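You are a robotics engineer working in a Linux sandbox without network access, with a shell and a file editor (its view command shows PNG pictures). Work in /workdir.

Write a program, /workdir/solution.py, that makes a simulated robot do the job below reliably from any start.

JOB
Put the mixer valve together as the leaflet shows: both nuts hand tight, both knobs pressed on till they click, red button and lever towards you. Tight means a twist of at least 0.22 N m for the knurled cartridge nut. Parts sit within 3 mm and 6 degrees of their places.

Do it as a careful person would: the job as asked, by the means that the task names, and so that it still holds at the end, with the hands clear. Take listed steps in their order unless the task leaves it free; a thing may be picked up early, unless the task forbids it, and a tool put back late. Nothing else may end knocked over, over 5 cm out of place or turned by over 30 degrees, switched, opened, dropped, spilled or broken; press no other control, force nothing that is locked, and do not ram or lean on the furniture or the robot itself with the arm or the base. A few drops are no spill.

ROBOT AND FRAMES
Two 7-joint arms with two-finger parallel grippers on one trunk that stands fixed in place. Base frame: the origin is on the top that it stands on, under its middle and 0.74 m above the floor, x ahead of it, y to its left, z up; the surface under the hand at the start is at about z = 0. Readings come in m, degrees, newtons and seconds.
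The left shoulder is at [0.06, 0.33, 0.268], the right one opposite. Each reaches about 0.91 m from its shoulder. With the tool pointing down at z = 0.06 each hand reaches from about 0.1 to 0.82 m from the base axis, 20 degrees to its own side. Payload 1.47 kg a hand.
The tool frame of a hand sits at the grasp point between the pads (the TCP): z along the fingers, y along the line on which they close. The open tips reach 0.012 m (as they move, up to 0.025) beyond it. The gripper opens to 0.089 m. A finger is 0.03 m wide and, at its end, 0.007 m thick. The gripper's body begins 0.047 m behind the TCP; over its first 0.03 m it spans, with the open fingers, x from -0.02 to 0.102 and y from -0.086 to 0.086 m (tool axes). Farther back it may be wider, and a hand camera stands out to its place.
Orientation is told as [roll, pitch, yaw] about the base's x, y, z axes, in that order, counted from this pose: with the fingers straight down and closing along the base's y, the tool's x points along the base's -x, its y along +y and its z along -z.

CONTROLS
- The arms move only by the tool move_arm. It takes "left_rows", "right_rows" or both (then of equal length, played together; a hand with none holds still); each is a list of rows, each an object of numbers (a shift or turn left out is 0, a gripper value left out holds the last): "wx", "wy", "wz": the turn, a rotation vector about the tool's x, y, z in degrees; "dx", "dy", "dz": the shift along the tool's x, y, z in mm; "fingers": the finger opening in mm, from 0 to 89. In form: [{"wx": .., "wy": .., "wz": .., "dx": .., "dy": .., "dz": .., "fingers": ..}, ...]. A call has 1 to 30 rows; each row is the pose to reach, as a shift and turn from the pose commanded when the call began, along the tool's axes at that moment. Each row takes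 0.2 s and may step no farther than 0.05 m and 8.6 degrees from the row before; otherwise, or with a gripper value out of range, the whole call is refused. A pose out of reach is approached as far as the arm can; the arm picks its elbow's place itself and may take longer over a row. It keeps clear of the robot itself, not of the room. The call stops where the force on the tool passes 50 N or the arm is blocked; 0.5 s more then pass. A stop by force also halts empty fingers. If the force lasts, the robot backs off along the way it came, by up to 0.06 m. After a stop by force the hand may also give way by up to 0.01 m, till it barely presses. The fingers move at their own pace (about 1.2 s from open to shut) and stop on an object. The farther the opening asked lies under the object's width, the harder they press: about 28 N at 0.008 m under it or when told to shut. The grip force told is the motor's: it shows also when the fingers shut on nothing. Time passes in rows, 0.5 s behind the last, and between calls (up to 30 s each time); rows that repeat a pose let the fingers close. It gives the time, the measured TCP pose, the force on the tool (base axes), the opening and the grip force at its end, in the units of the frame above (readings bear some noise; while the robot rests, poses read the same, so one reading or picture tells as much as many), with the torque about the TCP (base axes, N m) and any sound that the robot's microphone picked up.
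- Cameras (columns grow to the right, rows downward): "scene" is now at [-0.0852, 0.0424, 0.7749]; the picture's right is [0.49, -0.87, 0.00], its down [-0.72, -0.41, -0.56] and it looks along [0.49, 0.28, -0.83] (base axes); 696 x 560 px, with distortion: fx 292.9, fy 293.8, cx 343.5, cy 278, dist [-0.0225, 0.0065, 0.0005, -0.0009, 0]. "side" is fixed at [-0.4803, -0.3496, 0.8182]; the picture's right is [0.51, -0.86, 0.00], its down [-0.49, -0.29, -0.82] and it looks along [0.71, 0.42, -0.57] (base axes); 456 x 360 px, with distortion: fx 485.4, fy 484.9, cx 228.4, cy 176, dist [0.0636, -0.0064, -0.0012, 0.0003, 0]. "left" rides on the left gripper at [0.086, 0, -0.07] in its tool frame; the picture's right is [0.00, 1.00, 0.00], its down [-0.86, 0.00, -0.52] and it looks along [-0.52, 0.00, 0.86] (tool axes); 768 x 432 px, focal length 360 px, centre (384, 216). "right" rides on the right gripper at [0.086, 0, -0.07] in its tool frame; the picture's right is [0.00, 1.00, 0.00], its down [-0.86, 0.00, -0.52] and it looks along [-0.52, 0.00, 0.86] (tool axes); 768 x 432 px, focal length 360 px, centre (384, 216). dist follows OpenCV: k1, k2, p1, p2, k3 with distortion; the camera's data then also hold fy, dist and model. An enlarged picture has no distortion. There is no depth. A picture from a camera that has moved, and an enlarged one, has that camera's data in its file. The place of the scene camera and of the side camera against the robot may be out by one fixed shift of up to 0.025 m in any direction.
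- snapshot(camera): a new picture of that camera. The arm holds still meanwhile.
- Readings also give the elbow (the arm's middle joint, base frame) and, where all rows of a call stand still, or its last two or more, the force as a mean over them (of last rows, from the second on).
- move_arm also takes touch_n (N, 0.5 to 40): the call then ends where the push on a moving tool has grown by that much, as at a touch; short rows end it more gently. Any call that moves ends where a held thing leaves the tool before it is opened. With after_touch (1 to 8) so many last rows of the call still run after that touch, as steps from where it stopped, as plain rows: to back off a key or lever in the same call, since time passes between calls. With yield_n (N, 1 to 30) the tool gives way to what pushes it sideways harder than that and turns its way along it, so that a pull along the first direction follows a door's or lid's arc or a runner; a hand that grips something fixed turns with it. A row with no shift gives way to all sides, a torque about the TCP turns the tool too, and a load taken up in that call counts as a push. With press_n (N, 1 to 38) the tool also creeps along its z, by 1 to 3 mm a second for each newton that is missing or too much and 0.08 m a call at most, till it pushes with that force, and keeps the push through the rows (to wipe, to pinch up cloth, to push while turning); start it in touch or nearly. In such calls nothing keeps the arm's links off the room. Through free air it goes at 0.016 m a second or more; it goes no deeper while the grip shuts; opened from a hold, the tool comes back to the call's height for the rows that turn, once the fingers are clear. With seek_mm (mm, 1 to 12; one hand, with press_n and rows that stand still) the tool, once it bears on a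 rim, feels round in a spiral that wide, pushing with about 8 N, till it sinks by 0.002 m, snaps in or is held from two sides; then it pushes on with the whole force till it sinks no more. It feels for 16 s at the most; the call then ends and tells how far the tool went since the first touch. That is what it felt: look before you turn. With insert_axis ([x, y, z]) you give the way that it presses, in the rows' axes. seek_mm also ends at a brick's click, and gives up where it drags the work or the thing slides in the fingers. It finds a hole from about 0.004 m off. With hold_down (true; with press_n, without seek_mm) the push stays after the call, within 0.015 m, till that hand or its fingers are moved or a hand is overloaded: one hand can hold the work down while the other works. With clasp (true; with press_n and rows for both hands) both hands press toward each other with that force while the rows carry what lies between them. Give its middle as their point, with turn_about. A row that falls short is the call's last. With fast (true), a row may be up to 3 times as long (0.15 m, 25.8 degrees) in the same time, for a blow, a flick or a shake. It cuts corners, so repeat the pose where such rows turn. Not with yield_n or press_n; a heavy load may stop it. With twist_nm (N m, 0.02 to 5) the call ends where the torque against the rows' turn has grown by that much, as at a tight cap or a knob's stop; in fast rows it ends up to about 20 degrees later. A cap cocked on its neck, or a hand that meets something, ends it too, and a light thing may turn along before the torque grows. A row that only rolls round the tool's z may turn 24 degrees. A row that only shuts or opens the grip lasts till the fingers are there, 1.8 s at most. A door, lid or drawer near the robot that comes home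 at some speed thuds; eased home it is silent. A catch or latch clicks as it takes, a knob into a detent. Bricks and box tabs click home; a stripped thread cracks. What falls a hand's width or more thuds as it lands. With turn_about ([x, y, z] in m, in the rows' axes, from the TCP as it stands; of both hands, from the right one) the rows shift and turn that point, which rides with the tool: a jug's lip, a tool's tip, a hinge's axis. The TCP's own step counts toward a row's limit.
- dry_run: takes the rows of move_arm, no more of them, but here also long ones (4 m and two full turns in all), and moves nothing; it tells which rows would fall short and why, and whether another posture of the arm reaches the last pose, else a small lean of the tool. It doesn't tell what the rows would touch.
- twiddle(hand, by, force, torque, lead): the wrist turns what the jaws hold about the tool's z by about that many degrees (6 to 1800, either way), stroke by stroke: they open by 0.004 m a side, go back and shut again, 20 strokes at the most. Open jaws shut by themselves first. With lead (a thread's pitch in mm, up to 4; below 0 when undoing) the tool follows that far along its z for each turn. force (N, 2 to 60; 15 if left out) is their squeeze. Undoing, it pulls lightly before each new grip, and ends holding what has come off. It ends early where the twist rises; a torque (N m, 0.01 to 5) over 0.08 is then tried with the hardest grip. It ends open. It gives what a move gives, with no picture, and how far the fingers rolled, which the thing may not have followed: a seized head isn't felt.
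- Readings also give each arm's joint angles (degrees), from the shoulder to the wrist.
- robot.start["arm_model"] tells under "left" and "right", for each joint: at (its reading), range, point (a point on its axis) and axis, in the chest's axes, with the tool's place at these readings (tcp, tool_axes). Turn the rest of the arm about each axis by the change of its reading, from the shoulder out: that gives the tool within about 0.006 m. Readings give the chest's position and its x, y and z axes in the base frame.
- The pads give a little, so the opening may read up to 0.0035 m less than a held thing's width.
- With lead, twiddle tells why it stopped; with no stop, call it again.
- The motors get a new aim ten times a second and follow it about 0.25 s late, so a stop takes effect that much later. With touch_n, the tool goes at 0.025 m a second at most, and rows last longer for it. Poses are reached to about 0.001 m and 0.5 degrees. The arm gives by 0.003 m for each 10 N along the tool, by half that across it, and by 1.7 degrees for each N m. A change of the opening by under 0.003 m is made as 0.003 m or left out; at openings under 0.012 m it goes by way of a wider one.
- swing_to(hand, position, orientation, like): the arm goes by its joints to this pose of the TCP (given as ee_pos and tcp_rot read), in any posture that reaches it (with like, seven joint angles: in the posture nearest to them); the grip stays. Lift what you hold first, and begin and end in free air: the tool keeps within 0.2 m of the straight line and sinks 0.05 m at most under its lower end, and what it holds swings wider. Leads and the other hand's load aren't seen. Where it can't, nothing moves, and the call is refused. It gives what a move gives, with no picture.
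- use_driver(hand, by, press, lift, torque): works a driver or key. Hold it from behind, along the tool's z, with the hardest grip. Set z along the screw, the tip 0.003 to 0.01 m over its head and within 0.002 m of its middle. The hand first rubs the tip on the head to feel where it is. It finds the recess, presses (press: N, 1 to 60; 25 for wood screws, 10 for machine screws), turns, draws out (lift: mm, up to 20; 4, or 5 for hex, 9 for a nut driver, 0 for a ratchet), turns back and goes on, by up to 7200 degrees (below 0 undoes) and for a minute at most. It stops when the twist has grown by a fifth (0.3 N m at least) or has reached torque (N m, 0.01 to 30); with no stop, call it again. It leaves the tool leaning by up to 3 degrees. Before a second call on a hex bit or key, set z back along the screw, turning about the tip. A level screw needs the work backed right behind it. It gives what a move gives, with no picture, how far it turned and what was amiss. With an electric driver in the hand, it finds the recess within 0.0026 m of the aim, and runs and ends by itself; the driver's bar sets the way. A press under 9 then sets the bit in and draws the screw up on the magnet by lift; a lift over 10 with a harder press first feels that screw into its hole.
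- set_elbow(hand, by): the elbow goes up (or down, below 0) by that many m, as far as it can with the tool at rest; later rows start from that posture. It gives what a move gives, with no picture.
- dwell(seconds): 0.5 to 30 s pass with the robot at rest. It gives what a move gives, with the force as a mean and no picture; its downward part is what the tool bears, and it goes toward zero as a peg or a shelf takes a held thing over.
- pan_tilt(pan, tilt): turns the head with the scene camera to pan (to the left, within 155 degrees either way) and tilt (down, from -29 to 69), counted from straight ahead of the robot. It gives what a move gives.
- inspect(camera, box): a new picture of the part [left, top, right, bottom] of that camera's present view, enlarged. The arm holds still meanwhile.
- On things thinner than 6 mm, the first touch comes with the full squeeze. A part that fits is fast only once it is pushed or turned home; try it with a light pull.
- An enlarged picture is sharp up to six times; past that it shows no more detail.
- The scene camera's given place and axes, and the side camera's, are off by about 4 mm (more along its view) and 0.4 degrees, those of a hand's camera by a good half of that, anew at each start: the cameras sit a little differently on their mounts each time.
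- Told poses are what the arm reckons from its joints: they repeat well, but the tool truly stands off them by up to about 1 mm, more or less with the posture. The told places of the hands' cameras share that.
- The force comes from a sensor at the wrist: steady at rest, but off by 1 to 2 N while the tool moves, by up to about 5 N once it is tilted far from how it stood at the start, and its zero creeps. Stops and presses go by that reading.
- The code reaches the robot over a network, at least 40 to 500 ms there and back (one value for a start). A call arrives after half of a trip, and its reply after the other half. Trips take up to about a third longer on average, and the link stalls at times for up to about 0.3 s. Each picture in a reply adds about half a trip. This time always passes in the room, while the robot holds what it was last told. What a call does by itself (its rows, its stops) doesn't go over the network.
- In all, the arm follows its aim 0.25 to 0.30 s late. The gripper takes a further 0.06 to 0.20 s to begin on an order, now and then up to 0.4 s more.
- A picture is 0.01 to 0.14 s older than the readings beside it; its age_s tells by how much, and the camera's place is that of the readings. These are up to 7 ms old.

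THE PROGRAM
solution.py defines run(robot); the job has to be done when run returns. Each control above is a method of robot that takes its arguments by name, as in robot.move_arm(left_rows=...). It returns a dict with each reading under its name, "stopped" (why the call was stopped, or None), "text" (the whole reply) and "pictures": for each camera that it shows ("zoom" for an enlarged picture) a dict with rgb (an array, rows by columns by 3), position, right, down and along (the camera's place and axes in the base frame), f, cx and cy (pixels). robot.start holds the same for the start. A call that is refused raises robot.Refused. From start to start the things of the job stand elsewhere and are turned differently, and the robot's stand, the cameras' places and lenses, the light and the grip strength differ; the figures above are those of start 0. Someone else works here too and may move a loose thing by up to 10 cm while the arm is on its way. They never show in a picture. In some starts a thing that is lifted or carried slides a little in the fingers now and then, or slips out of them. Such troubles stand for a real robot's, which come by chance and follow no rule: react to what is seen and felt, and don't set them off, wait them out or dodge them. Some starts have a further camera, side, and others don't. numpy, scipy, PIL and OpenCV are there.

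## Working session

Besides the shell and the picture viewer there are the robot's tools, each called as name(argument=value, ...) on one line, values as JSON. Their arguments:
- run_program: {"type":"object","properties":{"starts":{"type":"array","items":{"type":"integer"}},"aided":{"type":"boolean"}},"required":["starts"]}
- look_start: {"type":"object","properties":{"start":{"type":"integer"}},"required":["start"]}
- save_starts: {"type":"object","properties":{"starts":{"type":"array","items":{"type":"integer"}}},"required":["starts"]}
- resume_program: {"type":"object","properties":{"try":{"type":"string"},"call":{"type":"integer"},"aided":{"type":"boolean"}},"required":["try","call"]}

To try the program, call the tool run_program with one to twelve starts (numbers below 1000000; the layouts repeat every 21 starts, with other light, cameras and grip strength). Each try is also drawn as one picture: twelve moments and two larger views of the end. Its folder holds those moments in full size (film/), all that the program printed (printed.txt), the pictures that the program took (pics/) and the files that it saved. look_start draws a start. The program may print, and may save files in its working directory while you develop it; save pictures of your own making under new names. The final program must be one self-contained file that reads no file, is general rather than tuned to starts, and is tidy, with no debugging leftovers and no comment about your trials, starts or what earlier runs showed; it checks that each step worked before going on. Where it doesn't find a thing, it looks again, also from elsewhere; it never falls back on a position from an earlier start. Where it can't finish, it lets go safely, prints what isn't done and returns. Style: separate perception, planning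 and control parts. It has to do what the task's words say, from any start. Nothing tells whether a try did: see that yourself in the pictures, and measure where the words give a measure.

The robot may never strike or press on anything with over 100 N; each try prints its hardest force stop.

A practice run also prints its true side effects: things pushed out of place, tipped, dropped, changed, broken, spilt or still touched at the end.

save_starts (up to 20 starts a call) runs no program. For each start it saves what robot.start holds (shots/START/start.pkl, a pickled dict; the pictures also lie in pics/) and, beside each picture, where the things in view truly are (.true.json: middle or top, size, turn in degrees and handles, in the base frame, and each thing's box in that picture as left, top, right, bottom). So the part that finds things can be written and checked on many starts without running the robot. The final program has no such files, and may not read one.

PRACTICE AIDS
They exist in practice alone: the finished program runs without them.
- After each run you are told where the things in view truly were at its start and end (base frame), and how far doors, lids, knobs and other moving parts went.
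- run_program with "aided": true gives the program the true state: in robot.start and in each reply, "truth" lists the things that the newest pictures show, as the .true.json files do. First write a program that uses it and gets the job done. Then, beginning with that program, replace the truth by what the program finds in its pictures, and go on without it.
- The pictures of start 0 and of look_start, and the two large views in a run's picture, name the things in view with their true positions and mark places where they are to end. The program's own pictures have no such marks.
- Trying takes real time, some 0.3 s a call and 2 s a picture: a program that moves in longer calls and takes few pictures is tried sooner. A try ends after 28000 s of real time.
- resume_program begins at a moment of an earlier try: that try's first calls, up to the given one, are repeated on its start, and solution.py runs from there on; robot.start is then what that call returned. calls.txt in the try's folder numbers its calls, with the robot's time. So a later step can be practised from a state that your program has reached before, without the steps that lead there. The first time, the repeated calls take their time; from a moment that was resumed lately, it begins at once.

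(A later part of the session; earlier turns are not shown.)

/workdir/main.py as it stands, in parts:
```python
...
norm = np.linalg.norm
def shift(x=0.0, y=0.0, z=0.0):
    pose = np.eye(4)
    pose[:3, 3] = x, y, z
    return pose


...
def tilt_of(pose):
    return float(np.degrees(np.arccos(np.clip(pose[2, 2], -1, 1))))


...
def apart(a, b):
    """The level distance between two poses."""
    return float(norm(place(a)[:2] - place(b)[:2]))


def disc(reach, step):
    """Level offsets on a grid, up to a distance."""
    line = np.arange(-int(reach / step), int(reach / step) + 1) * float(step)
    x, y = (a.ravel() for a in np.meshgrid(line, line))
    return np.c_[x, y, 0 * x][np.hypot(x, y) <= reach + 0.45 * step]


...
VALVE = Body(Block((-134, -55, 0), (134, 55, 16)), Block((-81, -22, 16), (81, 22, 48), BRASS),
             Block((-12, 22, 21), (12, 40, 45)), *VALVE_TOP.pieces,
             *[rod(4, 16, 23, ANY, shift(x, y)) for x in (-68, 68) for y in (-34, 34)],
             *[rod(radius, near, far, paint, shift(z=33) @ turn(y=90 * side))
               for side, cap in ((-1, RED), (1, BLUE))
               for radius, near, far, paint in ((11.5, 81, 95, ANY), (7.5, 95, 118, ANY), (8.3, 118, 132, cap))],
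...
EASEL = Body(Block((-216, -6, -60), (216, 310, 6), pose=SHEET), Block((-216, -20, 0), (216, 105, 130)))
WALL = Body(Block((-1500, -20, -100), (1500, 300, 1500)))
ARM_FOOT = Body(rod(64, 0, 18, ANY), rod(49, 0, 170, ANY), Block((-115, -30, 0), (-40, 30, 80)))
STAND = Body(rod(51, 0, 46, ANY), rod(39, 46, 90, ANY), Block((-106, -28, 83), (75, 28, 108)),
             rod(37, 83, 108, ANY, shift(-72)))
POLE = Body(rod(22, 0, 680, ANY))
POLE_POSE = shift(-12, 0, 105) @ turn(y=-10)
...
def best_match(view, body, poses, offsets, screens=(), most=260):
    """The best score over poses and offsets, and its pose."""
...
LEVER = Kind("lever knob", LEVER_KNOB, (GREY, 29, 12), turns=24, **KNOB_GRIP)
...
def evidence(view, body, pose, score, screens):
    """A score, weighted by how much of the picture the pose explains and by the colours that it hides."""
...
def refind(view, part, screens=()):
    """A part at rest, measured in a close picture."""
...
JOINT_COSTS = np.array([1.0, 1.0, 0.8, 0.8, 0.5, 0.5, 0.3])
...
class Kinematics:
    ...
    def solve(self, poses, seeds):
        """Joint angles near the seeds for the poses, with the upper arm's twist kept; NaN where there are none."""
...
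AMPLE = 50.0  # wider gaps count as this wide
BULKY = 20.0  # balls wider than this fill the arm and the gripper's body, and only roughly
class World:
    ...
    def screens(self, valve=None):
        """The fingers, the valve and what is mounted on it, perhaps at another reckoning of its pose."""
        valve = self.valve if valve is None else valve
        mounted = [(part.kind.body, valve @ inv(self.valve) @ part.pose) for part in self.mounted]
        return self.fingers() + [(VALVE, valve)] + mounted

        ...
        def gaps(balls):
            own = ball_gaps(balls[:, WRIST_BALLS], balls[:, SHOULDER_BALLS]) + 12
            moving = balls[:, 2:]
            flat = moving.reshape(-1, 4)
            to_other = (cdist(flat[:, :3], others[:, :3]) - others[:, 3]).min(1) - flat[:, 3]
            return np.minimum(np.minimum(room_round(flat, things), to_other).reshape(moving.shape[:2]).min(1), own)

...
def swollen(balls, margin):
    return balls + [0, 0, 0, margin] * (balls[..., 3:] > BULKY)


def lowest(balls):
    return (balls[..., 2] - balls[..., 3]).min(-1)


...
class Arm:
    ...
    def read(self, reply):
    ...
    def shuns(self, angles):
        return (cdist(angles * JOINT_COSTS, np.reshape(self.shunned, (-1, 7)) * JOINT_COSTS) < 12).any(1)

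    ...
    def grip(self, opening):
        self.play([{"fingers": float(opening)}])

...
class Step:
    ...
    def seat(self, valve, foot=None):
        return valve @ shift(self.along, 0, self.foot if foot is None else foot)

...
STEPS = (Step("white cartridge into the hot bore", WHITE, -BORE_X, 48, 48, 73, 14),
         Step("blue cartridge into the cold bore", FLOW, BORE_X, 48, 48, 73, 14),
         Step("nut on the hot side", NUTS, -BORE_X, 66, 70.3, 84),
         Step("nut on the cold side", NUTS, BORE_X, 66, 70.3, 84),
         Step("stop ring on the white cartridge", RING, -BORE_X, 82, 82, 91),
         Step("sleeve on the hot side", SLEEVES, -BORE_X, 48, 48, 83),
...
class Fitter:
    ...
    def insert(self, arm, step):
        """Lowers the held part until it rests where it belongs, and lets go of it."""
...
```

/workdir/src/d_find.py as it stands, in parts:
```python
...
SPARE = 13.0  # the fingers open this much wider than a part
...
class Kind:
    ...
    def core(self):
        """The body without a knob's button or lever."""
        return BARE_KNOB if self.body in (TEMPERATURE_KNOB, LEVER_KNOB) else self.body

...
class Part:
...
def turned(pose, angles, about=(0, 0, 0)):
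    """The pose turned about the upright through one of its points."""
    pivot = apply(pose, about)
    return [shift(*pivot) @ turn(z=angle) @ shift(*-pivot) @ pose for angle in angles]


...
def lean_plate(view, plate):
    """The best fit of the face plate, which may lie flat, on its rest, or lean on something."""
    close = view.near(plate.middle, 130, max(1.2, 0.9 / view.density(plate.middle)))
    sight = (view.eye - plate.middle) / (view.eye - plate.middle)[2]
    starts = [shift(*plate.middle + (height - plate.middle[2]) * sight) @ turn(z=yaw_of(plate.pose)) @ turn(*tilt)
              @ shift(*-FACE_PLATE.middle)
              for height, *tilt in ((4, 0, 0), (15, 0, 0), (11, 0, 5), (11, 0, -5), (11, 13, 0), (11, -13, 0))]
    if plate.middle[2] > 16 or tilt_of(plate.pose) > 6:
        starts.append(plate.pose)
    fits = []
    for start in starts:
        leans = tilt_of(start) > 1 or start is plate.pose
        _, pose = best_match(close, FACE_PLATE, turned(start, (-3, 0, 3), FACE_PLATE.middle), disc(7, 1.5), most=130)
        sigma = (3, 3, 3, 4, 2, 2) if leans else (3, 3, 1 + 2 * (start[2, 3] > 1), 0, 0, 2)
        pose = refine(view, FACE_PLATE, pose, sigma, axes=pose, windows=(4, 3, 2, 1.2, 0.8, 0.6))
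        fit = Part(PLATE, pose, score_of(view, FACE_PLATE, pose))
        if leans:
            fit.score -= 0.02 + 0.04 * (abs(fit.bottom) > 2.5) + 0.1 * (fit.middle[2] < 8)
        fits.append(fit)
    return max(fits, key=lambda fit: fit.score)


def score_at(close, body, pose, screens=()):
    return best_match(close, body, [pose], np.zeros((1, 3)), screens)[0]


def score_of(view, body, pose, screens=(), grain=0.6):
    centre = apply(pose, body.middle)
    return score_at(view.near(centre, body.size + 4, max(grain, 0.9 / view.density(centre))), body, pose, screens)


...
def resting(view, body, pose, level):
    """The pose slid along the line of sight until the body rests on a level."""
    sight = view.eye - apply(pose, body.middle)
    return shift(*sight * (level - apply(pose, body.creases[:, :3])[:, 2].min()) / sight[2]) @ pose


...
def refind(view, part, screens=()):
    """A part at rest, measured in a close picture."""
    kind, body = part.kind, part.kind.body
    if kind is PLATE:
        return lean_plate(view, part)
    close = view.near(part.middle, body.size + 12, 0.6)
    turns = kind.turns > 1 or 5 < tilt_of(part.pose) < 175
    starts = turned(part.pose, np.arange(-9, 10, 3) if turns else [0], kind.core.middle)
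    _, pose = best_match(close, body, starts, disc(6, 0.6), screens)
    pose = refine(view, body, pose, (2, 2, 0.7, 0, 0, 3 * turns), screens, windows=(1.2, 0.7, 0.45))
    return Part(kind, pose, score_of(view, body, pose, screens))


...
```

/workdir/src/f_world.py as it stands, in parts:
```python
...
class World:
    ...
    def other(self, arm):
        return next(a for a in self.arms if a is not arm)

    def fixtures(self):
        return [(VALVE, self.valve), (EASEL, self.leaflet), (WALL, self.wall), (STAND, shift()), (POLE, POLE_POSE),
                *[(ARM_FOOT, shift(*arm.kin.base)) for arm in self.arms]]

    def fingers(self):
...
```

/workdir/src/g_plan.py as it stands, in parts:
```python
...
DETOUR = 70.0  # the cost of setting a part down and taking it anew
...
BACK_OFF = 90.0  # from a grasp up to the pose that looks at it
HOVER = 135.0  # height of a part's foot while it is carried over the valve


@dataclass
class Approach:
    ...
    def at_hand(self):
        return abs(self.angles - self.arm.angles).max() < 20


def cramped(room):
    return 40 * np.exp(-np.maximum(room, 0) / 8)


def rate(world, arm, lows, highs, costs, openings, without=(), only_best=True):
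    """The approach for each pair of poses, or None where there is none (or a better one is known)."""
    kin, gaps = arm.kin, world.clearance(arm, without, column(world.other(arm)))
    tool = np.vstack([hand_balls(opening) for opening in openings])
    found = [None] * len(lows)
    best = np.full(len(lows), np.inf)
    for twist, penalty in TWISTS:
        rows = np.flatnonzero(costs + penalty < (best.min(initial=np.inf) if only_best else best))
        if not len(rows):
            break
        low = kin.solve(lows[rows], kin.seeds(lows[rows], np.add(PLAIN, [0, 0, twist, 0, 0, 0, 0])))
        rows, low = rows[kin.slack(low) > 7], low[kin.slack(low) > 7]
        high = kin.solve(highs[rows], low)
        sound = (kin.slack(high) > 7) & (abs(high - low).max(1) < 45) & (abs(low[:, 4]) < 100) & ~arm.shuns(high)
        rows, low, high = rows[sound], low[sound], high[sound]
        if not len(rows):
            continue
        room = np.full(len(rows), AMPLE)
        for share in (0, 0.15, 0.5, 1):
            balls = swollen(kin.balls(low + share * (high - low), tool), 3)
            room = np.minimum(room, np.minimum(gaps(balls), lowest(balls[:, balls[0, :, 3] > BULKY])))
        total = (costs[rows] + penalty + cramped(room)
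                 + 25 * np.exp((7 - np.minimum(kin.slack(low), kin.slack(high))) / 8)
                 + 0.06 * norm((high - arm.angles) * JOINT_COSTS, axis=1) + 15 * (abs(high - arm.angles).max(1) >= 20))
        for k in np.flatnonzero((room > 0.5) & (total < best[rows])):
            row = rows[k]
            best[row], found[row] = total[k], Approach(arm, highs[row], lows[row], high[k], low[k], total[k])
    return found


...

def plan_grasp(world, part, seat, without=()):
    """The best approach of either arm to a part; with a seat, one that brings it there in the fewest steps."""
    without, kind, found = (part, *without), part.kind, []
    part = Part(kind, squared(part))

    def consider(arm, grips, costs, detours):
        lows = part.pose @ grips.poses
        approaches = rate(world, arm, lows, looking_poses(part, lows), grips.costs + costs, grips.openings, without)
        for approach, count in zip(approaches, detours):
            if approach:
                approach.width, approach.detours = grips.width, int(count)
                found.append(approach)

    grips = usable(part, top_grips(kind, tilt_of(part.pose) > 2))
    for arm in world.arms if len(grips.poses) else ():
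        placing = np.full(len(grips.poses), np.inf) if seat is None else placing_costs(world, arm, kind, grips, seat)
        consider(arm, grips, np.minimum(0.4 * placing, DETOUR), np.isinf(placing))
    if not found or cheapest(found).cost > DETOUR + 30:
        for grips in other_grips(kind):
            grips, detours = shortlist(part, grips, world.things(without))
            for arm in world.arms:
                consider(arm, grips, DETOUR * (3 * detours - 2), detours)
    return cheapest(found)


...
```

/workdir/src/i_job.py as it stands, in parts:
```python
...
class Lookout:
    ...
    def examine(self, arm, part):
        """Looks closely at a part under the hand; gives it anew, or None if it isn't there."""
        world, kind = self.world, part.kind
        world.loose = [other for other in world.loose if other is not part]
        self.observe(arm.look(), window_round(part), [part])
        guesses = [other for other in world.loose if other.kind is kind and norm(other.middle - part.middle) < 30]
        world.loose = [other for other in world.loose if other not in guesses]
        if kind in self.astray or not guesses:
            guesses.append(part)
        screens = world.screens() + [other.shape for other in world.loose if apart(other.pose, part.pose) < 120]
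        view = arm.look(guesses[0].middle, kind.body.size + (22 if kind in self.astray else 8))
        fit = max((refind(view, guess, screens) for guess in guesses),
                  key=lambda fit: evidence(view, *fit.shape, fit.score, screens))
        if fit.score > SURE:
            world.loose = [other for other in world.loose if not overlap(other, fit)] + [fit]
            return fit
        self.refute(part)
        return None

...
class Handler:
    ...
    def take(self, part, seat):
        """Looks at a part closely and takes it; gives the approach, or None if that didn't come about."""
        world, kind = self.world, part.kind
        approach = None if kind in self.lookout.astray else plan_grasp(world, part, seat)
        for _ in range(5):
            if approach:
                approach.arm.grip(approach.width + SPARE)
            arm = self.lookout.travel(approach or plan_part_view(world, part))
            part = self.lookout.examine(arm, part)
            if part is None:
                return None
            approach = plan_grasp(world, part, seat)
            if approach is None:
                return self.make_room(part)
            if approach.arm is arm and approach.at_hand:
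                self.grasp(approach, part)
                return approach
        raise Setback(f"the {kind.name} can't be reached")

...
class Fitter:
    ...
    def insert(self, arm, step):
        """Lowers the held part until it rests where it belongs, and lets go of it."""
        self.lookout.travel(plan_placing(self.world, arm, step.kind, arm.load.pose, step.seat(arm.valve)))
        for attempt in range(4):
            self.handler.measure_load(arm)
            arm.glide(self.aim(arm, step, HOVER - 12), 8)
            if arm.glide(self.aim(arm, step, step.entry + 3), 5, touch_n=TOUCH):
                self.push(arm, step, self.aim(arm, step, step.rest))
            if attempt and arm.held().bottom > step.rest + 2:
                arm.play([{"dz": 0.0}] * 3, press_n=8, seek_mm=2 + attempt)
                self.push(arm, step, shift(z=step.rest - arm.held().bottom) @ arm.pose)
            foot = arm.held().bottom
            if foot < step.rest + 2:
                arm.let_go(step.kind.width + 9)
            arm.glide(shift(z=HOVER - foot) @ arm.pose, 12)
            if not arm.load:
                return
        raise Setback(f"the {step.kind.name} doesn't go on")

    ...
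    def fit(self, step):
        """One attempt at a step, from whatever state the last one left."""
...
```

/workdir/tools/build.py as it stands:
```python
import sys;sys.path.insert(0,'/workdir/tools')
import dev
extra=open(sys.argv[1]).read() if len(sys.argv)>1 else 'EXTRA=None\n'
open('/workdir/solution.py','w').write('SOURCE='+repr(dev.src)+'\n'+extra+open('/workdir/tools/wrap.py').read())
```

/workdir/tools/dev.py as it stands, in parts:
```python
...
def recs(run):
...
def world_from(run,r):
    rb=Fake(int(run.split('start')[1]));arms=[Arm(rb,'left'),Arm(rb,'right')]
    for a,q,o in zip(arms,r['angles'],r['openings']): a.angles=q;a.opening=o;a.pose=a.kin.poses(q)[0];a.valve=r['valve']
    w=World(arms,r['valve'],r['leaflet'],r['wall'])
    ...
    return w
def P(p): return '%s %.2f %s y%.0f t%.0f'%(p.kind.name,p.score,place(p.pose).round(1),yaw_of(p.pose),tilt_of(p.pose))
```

```bash
cd /workdir; cp -r src /tmp/src_bak_020; python3 - <<'E'
import re
def sub(f,a,b):
    s=open(f).read(); assert s.count(a)==1,(f,a,s.count(a)); open(f,'w').write(s.replace(a,b))
g='src/g_plan.py'
sub(g,'''        rows, low = rows[kin.slack(low) > 7], low[kin.slack(low) > 7]
        high = kin.solve(highs[rows], low)
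        sound = (kin.slack(high) > 7) & (abs(high - low).max(1) < 45) & (abs(low[:, 4]) < 100) & ~arm.shuns(high)
        rows, low, high = rows[sound], low[sound], high[sound]
        if not len(rows):
            continue
        room = np.full(len(rows), AMPLE)
        for share in (0, 0.15, 0.5, 1):
            balls = swollen(kin.balls(low + share * (high - low), tool), 3)
            room = np.minimum(room, np.minimum(gaps(balls), lowest(balls[:, balls[0, :, 3] > BULKY])))
        total = (costs[rows] + penalty + cramped(room)
                 + 25 * np.exp((7 - np.minimum(kin.slack(low), kin.slack(high))) / 8)
                 + 0.06 * norm((high - arm.angles) * JOINT_COSTS, axis=1) + 15 * (abs(high - arm.angles).max(1) >= 20))
        for k in np.flatnonzero((room > 0.5) & (total < best[rows])):
''','''        rows, low = rows[kin.slack(low) > 5], low[kin.slack(low) > 5]
        high = kin.solve(highs[rows], low)
        sound = (kin.slack(high) > 5) & (abs(high - low).max(1) < 45) & (abs(low[:, 4]) < 100) & ~arm.shuns(high)
        rows, low, high = rows[sound], low[sound], high[sound]
        if not len(rows):
            continue
        far = abs(high - arm.angles).max(1) >= AT_HAND  # from afar the part is less well known: keep a reserve
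        slack, room = np.minimum(kin.slack(low), kin.slack(high)), np.full(len(rows), AMPLE)
        for share in (0, 0.15, 0.5, 1):
            balls = swollen(kin.balls(low + share * (high - low), tool), 1 + 2 * far[:, None, None])
            room = np.minimum(room, np.minimum(gaps(balls), lowest(balls[:, balls[0, :, 3] > BULKY])))
        total = (costs[rows] + penalty + cramped(room) + 25 * np.exp((7 - slack) / 8)
                 + 0.06 * norm((high - arm.angles) * JOINT_COSTS, axis=1) + 15 * far)
        for k in np.flatnonzero((room > 0.5 * far) & (slack > 5 + 2 * far) & (total < best[rows])):
''')
sub(g,'''HOVER = 135.0  # height of a part's foot while it is carried over the valve
''','''HOVER = 135.0  # height of a part's foot while it is carried over the valve
AT_HAND = 20.0  # a posture with no joint farther off than this needs no route
''')
sub(g,"return abs(self.angles - self.arm.angles).max() < 20","return abs(self.angles - self.arm.angles).max() < AT_HAND")
sub(g,'''def plan_grasp(world, part, seat, without=()):
    """The best approach of either arm to a part; with a seat, one that brings it there in the fewest steps."""
    without, kind, found = (part, *without), part.kind, []
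''','''def plan_grasp(world, part, seat, without=(), arms=None):
    """The best approach of some arm to a part; with a seat, one that brings it there in the fewest steps."""
    without, arms, kind, found = (part, *without), arms or world.arms, part.kind, []
''')
sub(g,"for arm in world.arms if len(grips.poses) else ():","for arm in arms if len(grips.poses) else ():")
sub(g,'''            for arm in world.arms:
                consider(arm, grips, DETOUR''','''            for arm in arms:
                consider(arm, grips, DETOUR''')
j='src/i_job.py'
sub(j,'''        for _ in range(5):
            if approach:
                approach.arm.grip(approach.width + SPARE)''','''        for looks in range(5):
            if approach:
                approach.arm.grip(approach.width + SPARE)''')
sub(j,'''            approach = plan_grasp(world, part, seat)
            if approach is None:''','''            approach = looks > 1 and plan_grasp(world, part, seat, arms=[arm]) or plan_grasp(world, part, seat)
            if approach is None:''')
sub(j,'''            if foot < step.rest + 2:
                arm.let_go''','''            if foot < step.rest + min(2 + attempt, 4):
                arm.let_go''')
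d='src/d_find.py'
sub(d,'''        fits.append(fit)
    return max(fits, key=lambda fit: fit.score)


def score_at''','''        fits.append(fit)
    return grounded(view, max(fits, key=lambda fit: fit.score))


def grounded(view, part):
    """The part set right on the bench, if it is that near to it."""
    return Part(part.kind, resting(view, *part.shape, 0), part.score) if -6 < part.bottom < 2.5 else part


def score_at''')
sub(d,'''screens, windows=(1.2, 0.7, 0.45))
    return Part(kind, pose, score_of(view, body, pose, screens))''','''screens, windows=(1.2, 0.7, 0.45))
    return grounded(view, Part(kind, pose, score_of(view, body, pose, screens)))''')
E
cat tools/dev.py | head -80; cat tools/wrap.py | head -110
```

```text
import sys,json,glob,pickle,time,os
sys.path.insert(0,'/workdir')
src=''.join(open(f).read()+'\n' for f in sorted(glob.glob('/workdir/src/[a-z]_*.py'))).rstrip()+'\n'
if not os.path.exists('/workdir/main.py') or open('/workdir/main.py').read()!=src: open('/workdir/main.py','w').write(src)
import main as M
from main import *
sys.modules['mainmod']=M
np.set_printoptions(precision=2,suppress=True,linewidth=220)
WOOD=np.array([.27,.42,4.95])
def load(f,wood=WOOD):
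    j=json.load(open(f.replace('.png','.json')));rgb=cv2.imread(f)[:,:,::-1].copy()
    v=View(rgb,frame(j['right'],j['down'],j['along'],np.array(j['position'])*1000),j['f'],(j['cx'],j['cy']),wood);v.name=f;return v
def overlay(v,items,k=1,screens=()):
    im=cv2.resize(v.rgb[:,:,::-1],None,fx=k,fy=k,interpolation=cv2.INTER_CUBIC if k>1 else cv2.INTER_AREA)
    for it in items:
        b,p=it[:2];t=edge_points(v,b,p,screens)
        for u in v.project(apply(p,t[:,:3])):
            if abs(u).max()<1e4: cv2.circle(im,tuple(((u*k-.5)*16).astype(int).tolist()),12,it[3] if len(it)>3 else (0,255,0),-1,cv2.LINE_AA,4)
        if len(it)>2 and it[2]: cv2.putText(im,it[2],tuple(np.clip(v.project(place(p))*k+[8,-8],[0,14],1e4).astype(int).tolist()),0,.5,(255,255,0),1,cv2.LINE_AA)
    return im
def sheet(ims,cols,out='/tmp/m1.png'):
    h=max(i.shape[0] for i in ims);w=max(i.shape[1] for i in ims)
    ims=[cv2.copyMakeBorder(i,0,h-i.shape[0],0,w-i.shape[1],cv2.BORDER_CONSTANT) for i in ims]
    while len(ims)%cols: ims.append(ims[0]*0)
    cv2.imwrite(out,np.vstack([np.hstack(ims[i:i+cols]) for i in range(0,len(ims),cols)]))
def truth(n):
    T={}
    for f in glob.glob(f'/workdir/shots/{n%21}/pics/*.true.json'):
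        for t in json.load(open(f))['things']: T[(t['name'],tuple(t['centre']))]=t
    return list(T.values())
def recs(run):
    run='/workdir/runs/'+run
    rec=pickle.load(open(run+'/rec.pkl','rb'))
    J=[(f,json.load(open(f))) for f in sorted(glob.glob(run+'/pics/*.json')) if '.true' not in f]
    for r in rec:
        r['view']=None
        if r.get('told') is None: continue
        c=[f for f,j in J if norm(np.array(j['position'])*1000-place(r['told']))<1e-6 and (('zoom' in f)==(r['tag'] not in('observe','far','near'))) and ('f' not in r or abs(j['f']-r['f'])<1e-6)]
        if c: r['file']=c[0].replace('.json','.png');r['view']=load(r['file'],r['wood']).posed(r['camera'])
    return rec
KN={k.name:k for k in KINDS}
class Fake:
    Refused=Exception
    def __init__(s,n): s.start=pickle.load(open(f'/workdir/shots/{n%21 if n%21<20 else 0}/start.pkl','rb'))
def world_from(run,r):
    rb=Fake(int(run.split('start')[1]));arms=[Arm(rb,'left'),Arm(rb,'right')]
    for a,q,o in zip(arms,r['angles'],r['openings']): a.angles=q;a.opening=o;a.pose=a.kin.poses(q)[0];a.valve=r['valve']
    w=World(arms,r['valve'],r['leaflet'],r['wall'])
    w.loose=[Part(KN[n],p,s) for n,p,s in r['parts']];w.mounted=[Part(KN[n],p) for n,p in r['mounted']]
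    return w
def P(p): return '%s %.2f %s y%.0f t%.0f'%(p.kind.name,p.score,place(p.pose).round(1),yaw_of(p.pose),tilt_of(p.pose))
"""Dev wrapper: runs main.py with logging."""
import sys,time,pickle,traceback,os,types
import numpy as np
def run(robot):
    M=types.ModuleType('mainmod');sys.modules['mainmod']=M
    exec(compile(SOURCE,'main.py','exec'),M.__dict__)
    np.set_printoptions(precision=2,suppress=True,linewidth=250)
    log=open('log.txt','w');rec=[];state={'t':0,'n':0}
    def L(*a): print('%6.1f #%d'%(state['t'],state['n']),*a,file=log,flush=True)
    M.L=L
    def f(x): return np.round(np.asarray(x,float),1).tolist()
    class R:
        Refused=robot.Refused;start=robot.start
        def __getattr__(s,name):
            def call(**kw):
                state['n']+=1
                if time.time()-t0>2700: raise KeyboardInterrupt
                try: r=getattr(robot,name)(**kw)
                except robot.Refused as e: L('REFUSED',name,e);raise
                state['t']=r.get('time',state['t'])
                if name=='twiddle' and not state.get('tk'): state['tk']=1;L('keys',[k for k in r if not k.startswith(('left','right'))])
                if r.get('heard'): L('HEARD',r['heard'])
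                if 'truth' in r and r['truth']: state['truth']=r['truth']
                h=kw.get('hand') or ('left' if 'left_rows' in kw else 'right' if 'right_rows' in kw else None)
                if h and h+'_ee_pos' in r:
                    ex=[l for l in r['text'].split('\n') if l and 'joints allow' not in l and not l.startswith(('left_','right_','chest','head pan','time','stopped'))]
                    o={k:v for k,v in kw.items() if k not in('hand','left_rows','right_rows','position','orientation','like')}
                    rows=kw.get(h+'_rows')
                    L('  ',name[:5],h[0],(len(rows),{k:round(v,1) for k,v in rows[-1].items() if abs(v)>.05 or k=='fingers'}) if rows else '',o or '','->',f(np.array(r[h+'_ee_pos'])*1000),r[h+'_tcp_rot'],'q',np.round(r[h+'_joint angles']).astype(int).tolist(),
                      ('dq %.0f'%abs(np.array(r[h+'_joint angles'])-kw['like']).max()) if 'like' in kw else '','F',r[h+'_contact_force'],'Mz',r[h+'_moment'][2],'w',round(r[h+'_width']*1000,1),(r['stopped'] or '')[:110],ex or '')
                if name in('inspect','snapshot'): state['told']=M.camera_pose(list(r['pictures'].values())[0])
                return r
            return call
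    orig=M.Arm.look
    def look(s,*a):
        v=orig(s,*a);v.n=state['n'];v.tool=s.pose;v.hand=s.hand;v.told=state['told'];return v
    M.Arm.look=look
    def six(p): return f(M.as_six(p))
    def P(p): return '%s %.2f %s y%.1f t%.1f'%(p.kind.name,p.score,f(M.place(p.pose)),M.yaw_of(p.pose),M.tilt_of(p.pose))
    def hook(owner,name,after=None,before=None):
        o=getattr(owner,name,None)
        if o is None: return
        def w(*a,**k):
            if before: before(*a,**k)
            t=time.process_time()
            try: r=o(*a,**k)
            except Exception as e:
                if not getattr(e,'seen',0):
                    e.seen=1;L('EXC in',name,repr(e));print('%.0f'%state['t'],name,repr(e)[:110])
                raise
            dt=time.process_time()-t
            if after: after(r,dt,*a,**k)
            return r
        setattr(owner,name,w)
    def keep(tag,view,**kw): rec.append(dict(tag=tag,n=getattr(view,'n',state['n']),camera=view.pose,tcp=getattr(view,'tool',None),hand=getattr(view,'hand',None),told=getattr(view,'told',None),wood=view.wood,**kw))
    hook(M,'find_valve',lambda r,dt,*a:L('valve',round(r[0],2),six(r[1]) if r[1] is not None else None,'wood',a[0].wood))
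    hook(M,'find_leaflet',lambda r,dt,*a:L('leaflet',round(r[0],2),six(r[1])))
    hook(M,'find_wall',lambda r,dt,*a:L('wall',six(M.inv(a[1])@r)))
    hook(M,'find_valve_closely',lambda r,dt,*a:L('valve closely',round(r[0],2),six(r[1]),'wood',a[0].wood))
    def fm(r,dt,views,valve):
        L('mount error',M.as_six(r[0]),'valve',M.as_six(r[1]),[round(M.score_of(v.posed(v.pose@r[0]),M.VALVE_TOP,r[1]),2) for v in views])
        for v in views: keep('cal',v,error=r[0],valve=r[1])
    hook(M,'fit_mount',fm)
    NOM=M.frame([0,1,0],[-.856,0,-.517],[-.517,0,.856],[86,0,-70])
    hook(M.Lookout,'calibrate',lambda r,dt,s,arm:L('mount vs nominal',arm.hand,M.as_six(M.inv(NOM)@arm.mount)))
    hook(M,'align_to_valve',lambda r,dt,*a:L('scene shift',f(r.eye-a[0].eye)))
    def ob(r,dt,s,view,*a,**k):
        L('observe %.1fs'%dt,' | '.join(P(p) for p in s.world.loose));keep('observe',view,parts=[(p.kind.name,p.pose,p.score) for p in s.world.loose],valve=s.world.valve,leaflet=s.world.leaflet,wall=s.world.wall,angles=[x.angles for x in s.arms],openings=[x.opening for x in s.arms],wanted=[k.name for k in s.wanted],mounted=[(p.kind.name,p.pose) for p in s.world.mounted],window=a)
    hook(M.Lookout,'observe',ob)
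    def rf(r,dt,view,part,*a): L('refind',P(r),'was',P(part));keep('refind',view,kind=r.kind.name,pose=r.pose,start=part.pose,score=r.score)
    hook(M,'refind',rf)
    def ih(r,dt,view,part,tool,opening):
        a,b=M.inv(tool)@part.pose,M.inv(tool)@r.pose
        L('in hand %.1fs'%dt,r.kind.name,round(r.score,2),'change',M.place(b)-M.place(a),M.as_six(b@M.inv(a))[3:],'hold',M.place(b));keep('hand',view,kind=r.kind.name,pose=r.pose,start=part.pose,tool=tool,opening=opening,score=r.score)
    hook(M,'find_in_hand',ih)
    def os_(r,dt,view,kind,seat,screens):
        L('on seat',kind.name,round(r.score,2),M.as_six(M.inv(seat)@r.pose));keep('seat',view,kind=kind.name,pose=r.pose,start=seat,score=r.score)
    hook(M,'find_on_seat',os_)
    def ap(tag): return lambda r,dt,*a,**k:(tag!='plan_grasp' or not state.get('sd')) and L(tag,'%.1fs'%dt,(r.arm.hand,round(float(r.cost),2),'detours %d'%r.detours,f(M.place(r.low)),'lean %.0f'%(180-M.tilt_of(r.low)),np.round(r.low_angles).astype(int).tolist()) if r else None)
    hook(M,'plan_grasp',ap('plan_grasp'));hook(M,'plan_set_down',lambda r,dt,*a:(state.update(sd=0),ap('plan_set_down')(r,dt)),before=lambda *a:state.update(sd=1));hook(M,'plan_search_view',ap('plan_search'));hook(M,'plan_part_view',ap('plan_part_view'));hook(M,'plan_fastening',ap('plan_fastening'))
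    hook(M,'plan_travel',lambda r,dt,*a:(dt>1 or r is None) and L('plan_travel %.1fs'%dt,r and [len(x) for x in r]))
    hook(M.Fitter,'carry_out',before=lambda s,step:L('=== STEP',step.name))
    lg=M.Arm.let_go
    def let_go(s,o):
        if s.load: L('let go',P(s.held()),'bottom %.1f'%s.held().bottom)
        lg(s,o)
    M.Arm.let_go=let_go
    hook(M,'find_fallen',lambda r,dt,*a:L('fallen %.1fs'%dt,P(r),'mid',f(r.middle)))
    hook(M,'find_fallen_plate',lambda r,dt,*a:L('fallen %.1fs'%dt,P(r),'mid',f(r.middle)))
    for o,n in ((M.Fitter,'fit'),(M.Handler,'set_down'),(M.Lookout,'travel'),(M.Fitter,'withdraw'),(M.Fitter,'insert')): hook(o,n)
    hook(M.Handler,'set_down',before=lambda s,arm,*a:print('%.0f'%state['t'],'set_down',arm.load.kind.name))
    hook(M.Lookout,'search',before=lambda s:print('%.0f'%state['t'],'search',end='; '))
    t0=time.time()
    try:
        EXTRA(M,L,state,keep) if EXTRA else None
        M.run(R())
    except KeyboardInterrupt: print('DEV CUT')
    except Exception:
        L(traceback.format_exc());print(traceback.format_exc()[-500:])
    finally:
        pickle.dump(rec,open('rec.pkl','wb'));print('t',state['t'],'real %.0f cpu %.0f'%(time.time()-t0,time.process_time()))
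```

```bash
cd /workdir; cat > /tmp/t122.py <<'E'
import sys;sys.path.insert(0,'/workdir/tools')
from dev import *
run='020_start122';rec=recs(run)
last=None;n=0
for r in rec:
    if r['tag']=='observe': last=r
    if r['tag']=='refind' and r['kind']=='lever knob' and r['view'] is not None:
        w=world_from(run,last);v=r['view']
        p=refind(v,Part(LEVER,r['start']),w.screens());w.loose=[p]
        out=[]
        for arms in ([w.arms[0]],[w.arms[1]]):
            a=plan_grasp(w,p,STEPS[-1].seat(w.valve),arms=arms)
            out.append(a and (a.arm.hand,round(a.cost),a.detours,a.at_hand,round(180-tilt_of(a.low))))
        print(r['n'],r['hand'],P(p),out);n+=1
        if n>7: break
E
python3 /tmp/t122.py
```

```text
Traceback (most recent call last):
  File "/tmp/t122.py", line 12, in <module>
    a=plan_grasp(w,p,STEPS[-1].seat(w.valve),arms=arms)
  File "/workdir/main.py", line 1621, in plan_grasp
    placing = np.full(len(grips.poses), np.inf) if seat is None else placing_costs(world, arm, kind, grips, seat)
                                                                     ~~~~~~~~~~~~~^^^^^^^^^^^^^^^^^^^^^^^^^^^^^^^
  File "/workdir/main.py", line 1594, in placing_costs
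    placings = rate_on_valve(world, arm, seat @ grips.poses, seat[2, 3], kind.width + 6, only_best=False)
  File "/workdir/main.py", line 1572, in rate_on_valve
    return rate(world, arm, lows, shift(z=HOVER - foot) @ lows, np.zeros(len(lows)), [opening], **options)
  File "/workdir/main.py", line 1556, in rate
    balls = swollen(kin.balls(low + share * (high - low), tool), 1 + 2 * far[:, None, None])
  File "/workdir/main.py", line 1248, in swollen
    return balls + [0, 0, 0, margin] * (balls[..., 3:] > BULKY)
                   ~~~~~~~~~~~~~~~~~~^~~~~~~~~~~~~~~~~~~~~~~~~~
ValueError: setting an array element with a sequence. The requested array has an inhomogeneous shape after 1 dimensions. The detected shape was (4,) + inhomogeneous part.
```

```bash
cd /workdir; sed -i 's/return balls + \[0, 0, 0, margin\] \* (balls\[..., 3:\] > BULKY)/return balls + [0, 0, 0, 1] * (balls[..., 3:] > BULKY) * margin/' src/f_world.py; python3 /tmp/t122.py
```

```text
275 left lever knob 0.86 [-34.3  98.6   0. ] y-37 t0 [('left', 66, 0, np.True_, 0), ('right', 102, 1, np.False_, 20)]
281 right lever knob 0.83 [-34.1  98.1   0. ] y-37 t0 [('left', 133, 1, np.False_, 30), ('right', 81, 1, np.True_, 20)]
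287 left lever knob 0.85 [-33.9  99.8   0. ] y-37 t0 [('left', 63, 0, np.True_, 0), ('right', 100, 1, np.False_, 20)]
293 right lever knob 0.76 [-33.6  99.6   0. ] y61 t0 [('left', 79, 0, np.False_, 0), ('right', 91, 1, np.True_, 30)]
299 left lever knob 0.86 [-34.8  98.8   0. ] y-38 t0 [('left', 116, 1, np.True_, 0), ('right', 100, 1, np.False_, 20)]
306 right lever knob 0.84 [-34.1  99.1   0. ] y-37 t0 [('left', 136, 1, np.False_, 30), ('right', 81, 1, np.True_, 20)]
312 left lever knob 0.84 [-34.4  98.5  -0. ] y-38 t0 [('left', 65, 0, np.True_, 0), ('right', 100, 1, np.False_, 20)]
318 right lever knob 0.84 [-34.2  98.9   0. ] y-37 t0 [('left', 134, 1, np.False_, 30), ('right', 81, 1, np.True_, 20)]
```

```bash
cd /workdir; python3 - <<'E'
def sub(f,a,b):
    s=open(f).read(); assert s.count(a)==1,(f,a,s.count(a)); open(f,'w').write(s.replace(a,b))
w='src/f_world.py'
sub(w,'''    def fixtures(self):
        return [(VALVE, self.valve), (EASEL, self.leaflet), (WALL, self.wall), (STAND, shift()), (POLE, POLE_POSE),
                *[(ARM_FOOT, shift(*arm.kin.base)) for arm in self.arms]]
''','''    def trunk(self):
        return [(STAND, shift()), (POLE, POLE_POSE)] + [(ARM_FOOT, shift(*arm.kin.base)) for arm in self.arms]

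    def fixtures(self):
        return [(VALVE, self.valve), (EASEL, self.leaflet), (WALL, self.wall)] + self.trunk()
''')
j='src/i_job.py'
sub(j,'''        if kind in self.astray or not guesses:
            guesses.append(part)
        screens = world.screens() + [other.shape for other in world.loose if apart(other.pose, part.pose) < 120]
''','''        if kind in self.astray or all(guess.score < part.score for guess in guesses):
            guesses.append(part)
        neighbours = [other.shape for other in world.loose if apart(other.pose, part.pose) < 120]
        screens = world.screens() + world.trunk() + neighbours
''')
E
cat > /tmp/t122b.py <<'E'
import sys;sys.path.insert(0,'/workdir/tools')
from dev import *
run='020_start122';rec=recs(run)
last=None;n=0;prev=None
for r in rec:
    if r['tag']=='observe': last=r
    if r['tag']=='refind' and r['kind']=='lever knob' and r['view'] is not None:
        w=world_from(run,last);v=r['view'];sc=w.screens()+w.trunk()
        for s in [r['start']]+([prev] if prev is not None else []):
            p=refind(v,Part(LEVER,s),sc);print(r['n'],P(p),round(evidence(v,*p.shape,p.score,sc),2))
        if r['score']>.8: prev=r['pose']
        n+=1
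        if n>8: break
E
python3 /tmp/t122b.py; python3 tools/build.py
```

```text
275 lever knob 0.86 [-34.3  98.6   0. ] y-37 t0 2.97
281 lever knob 0.83 [-34.1  98.1   0. ] y-37 t0 2.75
281 lever knob 0.83 [-34.2  98.    0. ] y-37 t0 2.75
287 lever knob 0.85 [-33.9  99.8   0. ] y-37 t0 2.91
287 lever knob 0.84 [-33.9  99.9   0. ] y-37 t0 2.87
293 lever knob 0.76 [-33.6  99.6   0. ] y61 t0 2.64
293 lever knob 0.86 [-33.7  99.6   0. ] y-37 t0 2.9
299 lever knob 0.86 [-34.8  98.8   0. ] y-38 t0 3.01
299 lever knob 0.87 [-34.8  98.8   0. ] y-37 t0 3.02
306 lever knob 0.84 [-34.1  99.1   0. ] y-37 t0 2.83
306 lever knob 0.85 [-34.1  99.1   0. ] y-37 t0 2.83
312 lever knob 0.84 [-34.4  98.5  -0. ] y-38 t0 2.95
312 lever knob 0.85 [-34.4  98.5   0. ] y-37 t0 2.96
318 lever knob 0.84 [-34.2  98.9   0. ] y-37 t0 2.82
318 lever knob 0.85 [-34.2  98.9   0. ] y-39 t0 2.84
324 lever knob 0.84 [-34.5  99.1  -0. ] y-37 t0 2.91
324 lever knob 0.84 [-34.5  99.1   0. ] y-37 t0 2.9
```

```bash
cd /workdir; python3 - <<'E'
def sub(f,a,b):
    s=open(f).read(); assert s.count(a)==1,(f,a,s.count(a)); open(f,'w').write(s.replace(a,b))
d='src/d_find.py'
sub(d,'''    starts = turned(part.pose, np.arange(-9, 10, 3) if turns else [0], kind.core.middle)
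    _, pose = best_match(close, body, starts, disc(6, 0.6), screens)
''','''    angles = range(0, 360, 5) if turns and tilt_of(part.pose) < 5 else range(-9, 10, 3) if turns else [0]
    _, pose = best_match(close, body, turned(part.pose, angles, kind.core.middle), disc(6, 0.6), screens)
''')
E
time python3 /tmp/t122b.py | head -8; python3 tools/build.py
```

```text
275 lever knob 0.86 [-34.3  98.6   0. ] y-37 t0 2.97
281 lever knob 0.83 [-34.1  98.1   0. ] y-37 t0 2.75
281 lever knob 0.83 [-34.2  98.    0. ] y-37 t0 2.75
287 lever knob 0.85 [-33.9  99.8   0. ] y-37 t0 2.91
287 lever knob 0.84 [-33.9  99.9   0. ] y-37 t0 2.87
293 lever knob 0.84 [-33.8  99.6   0. ] y-39 t0 2.82
293 lever knob 0.86 [-33.7  99.6   0. ] y-37 t0 2.9
299 lever knob 0.86 [-34.8  98.8   0. ] y-38 t0 3.01
real	0m15.065s
user	0m26.037s
sys	0m0.127s
```

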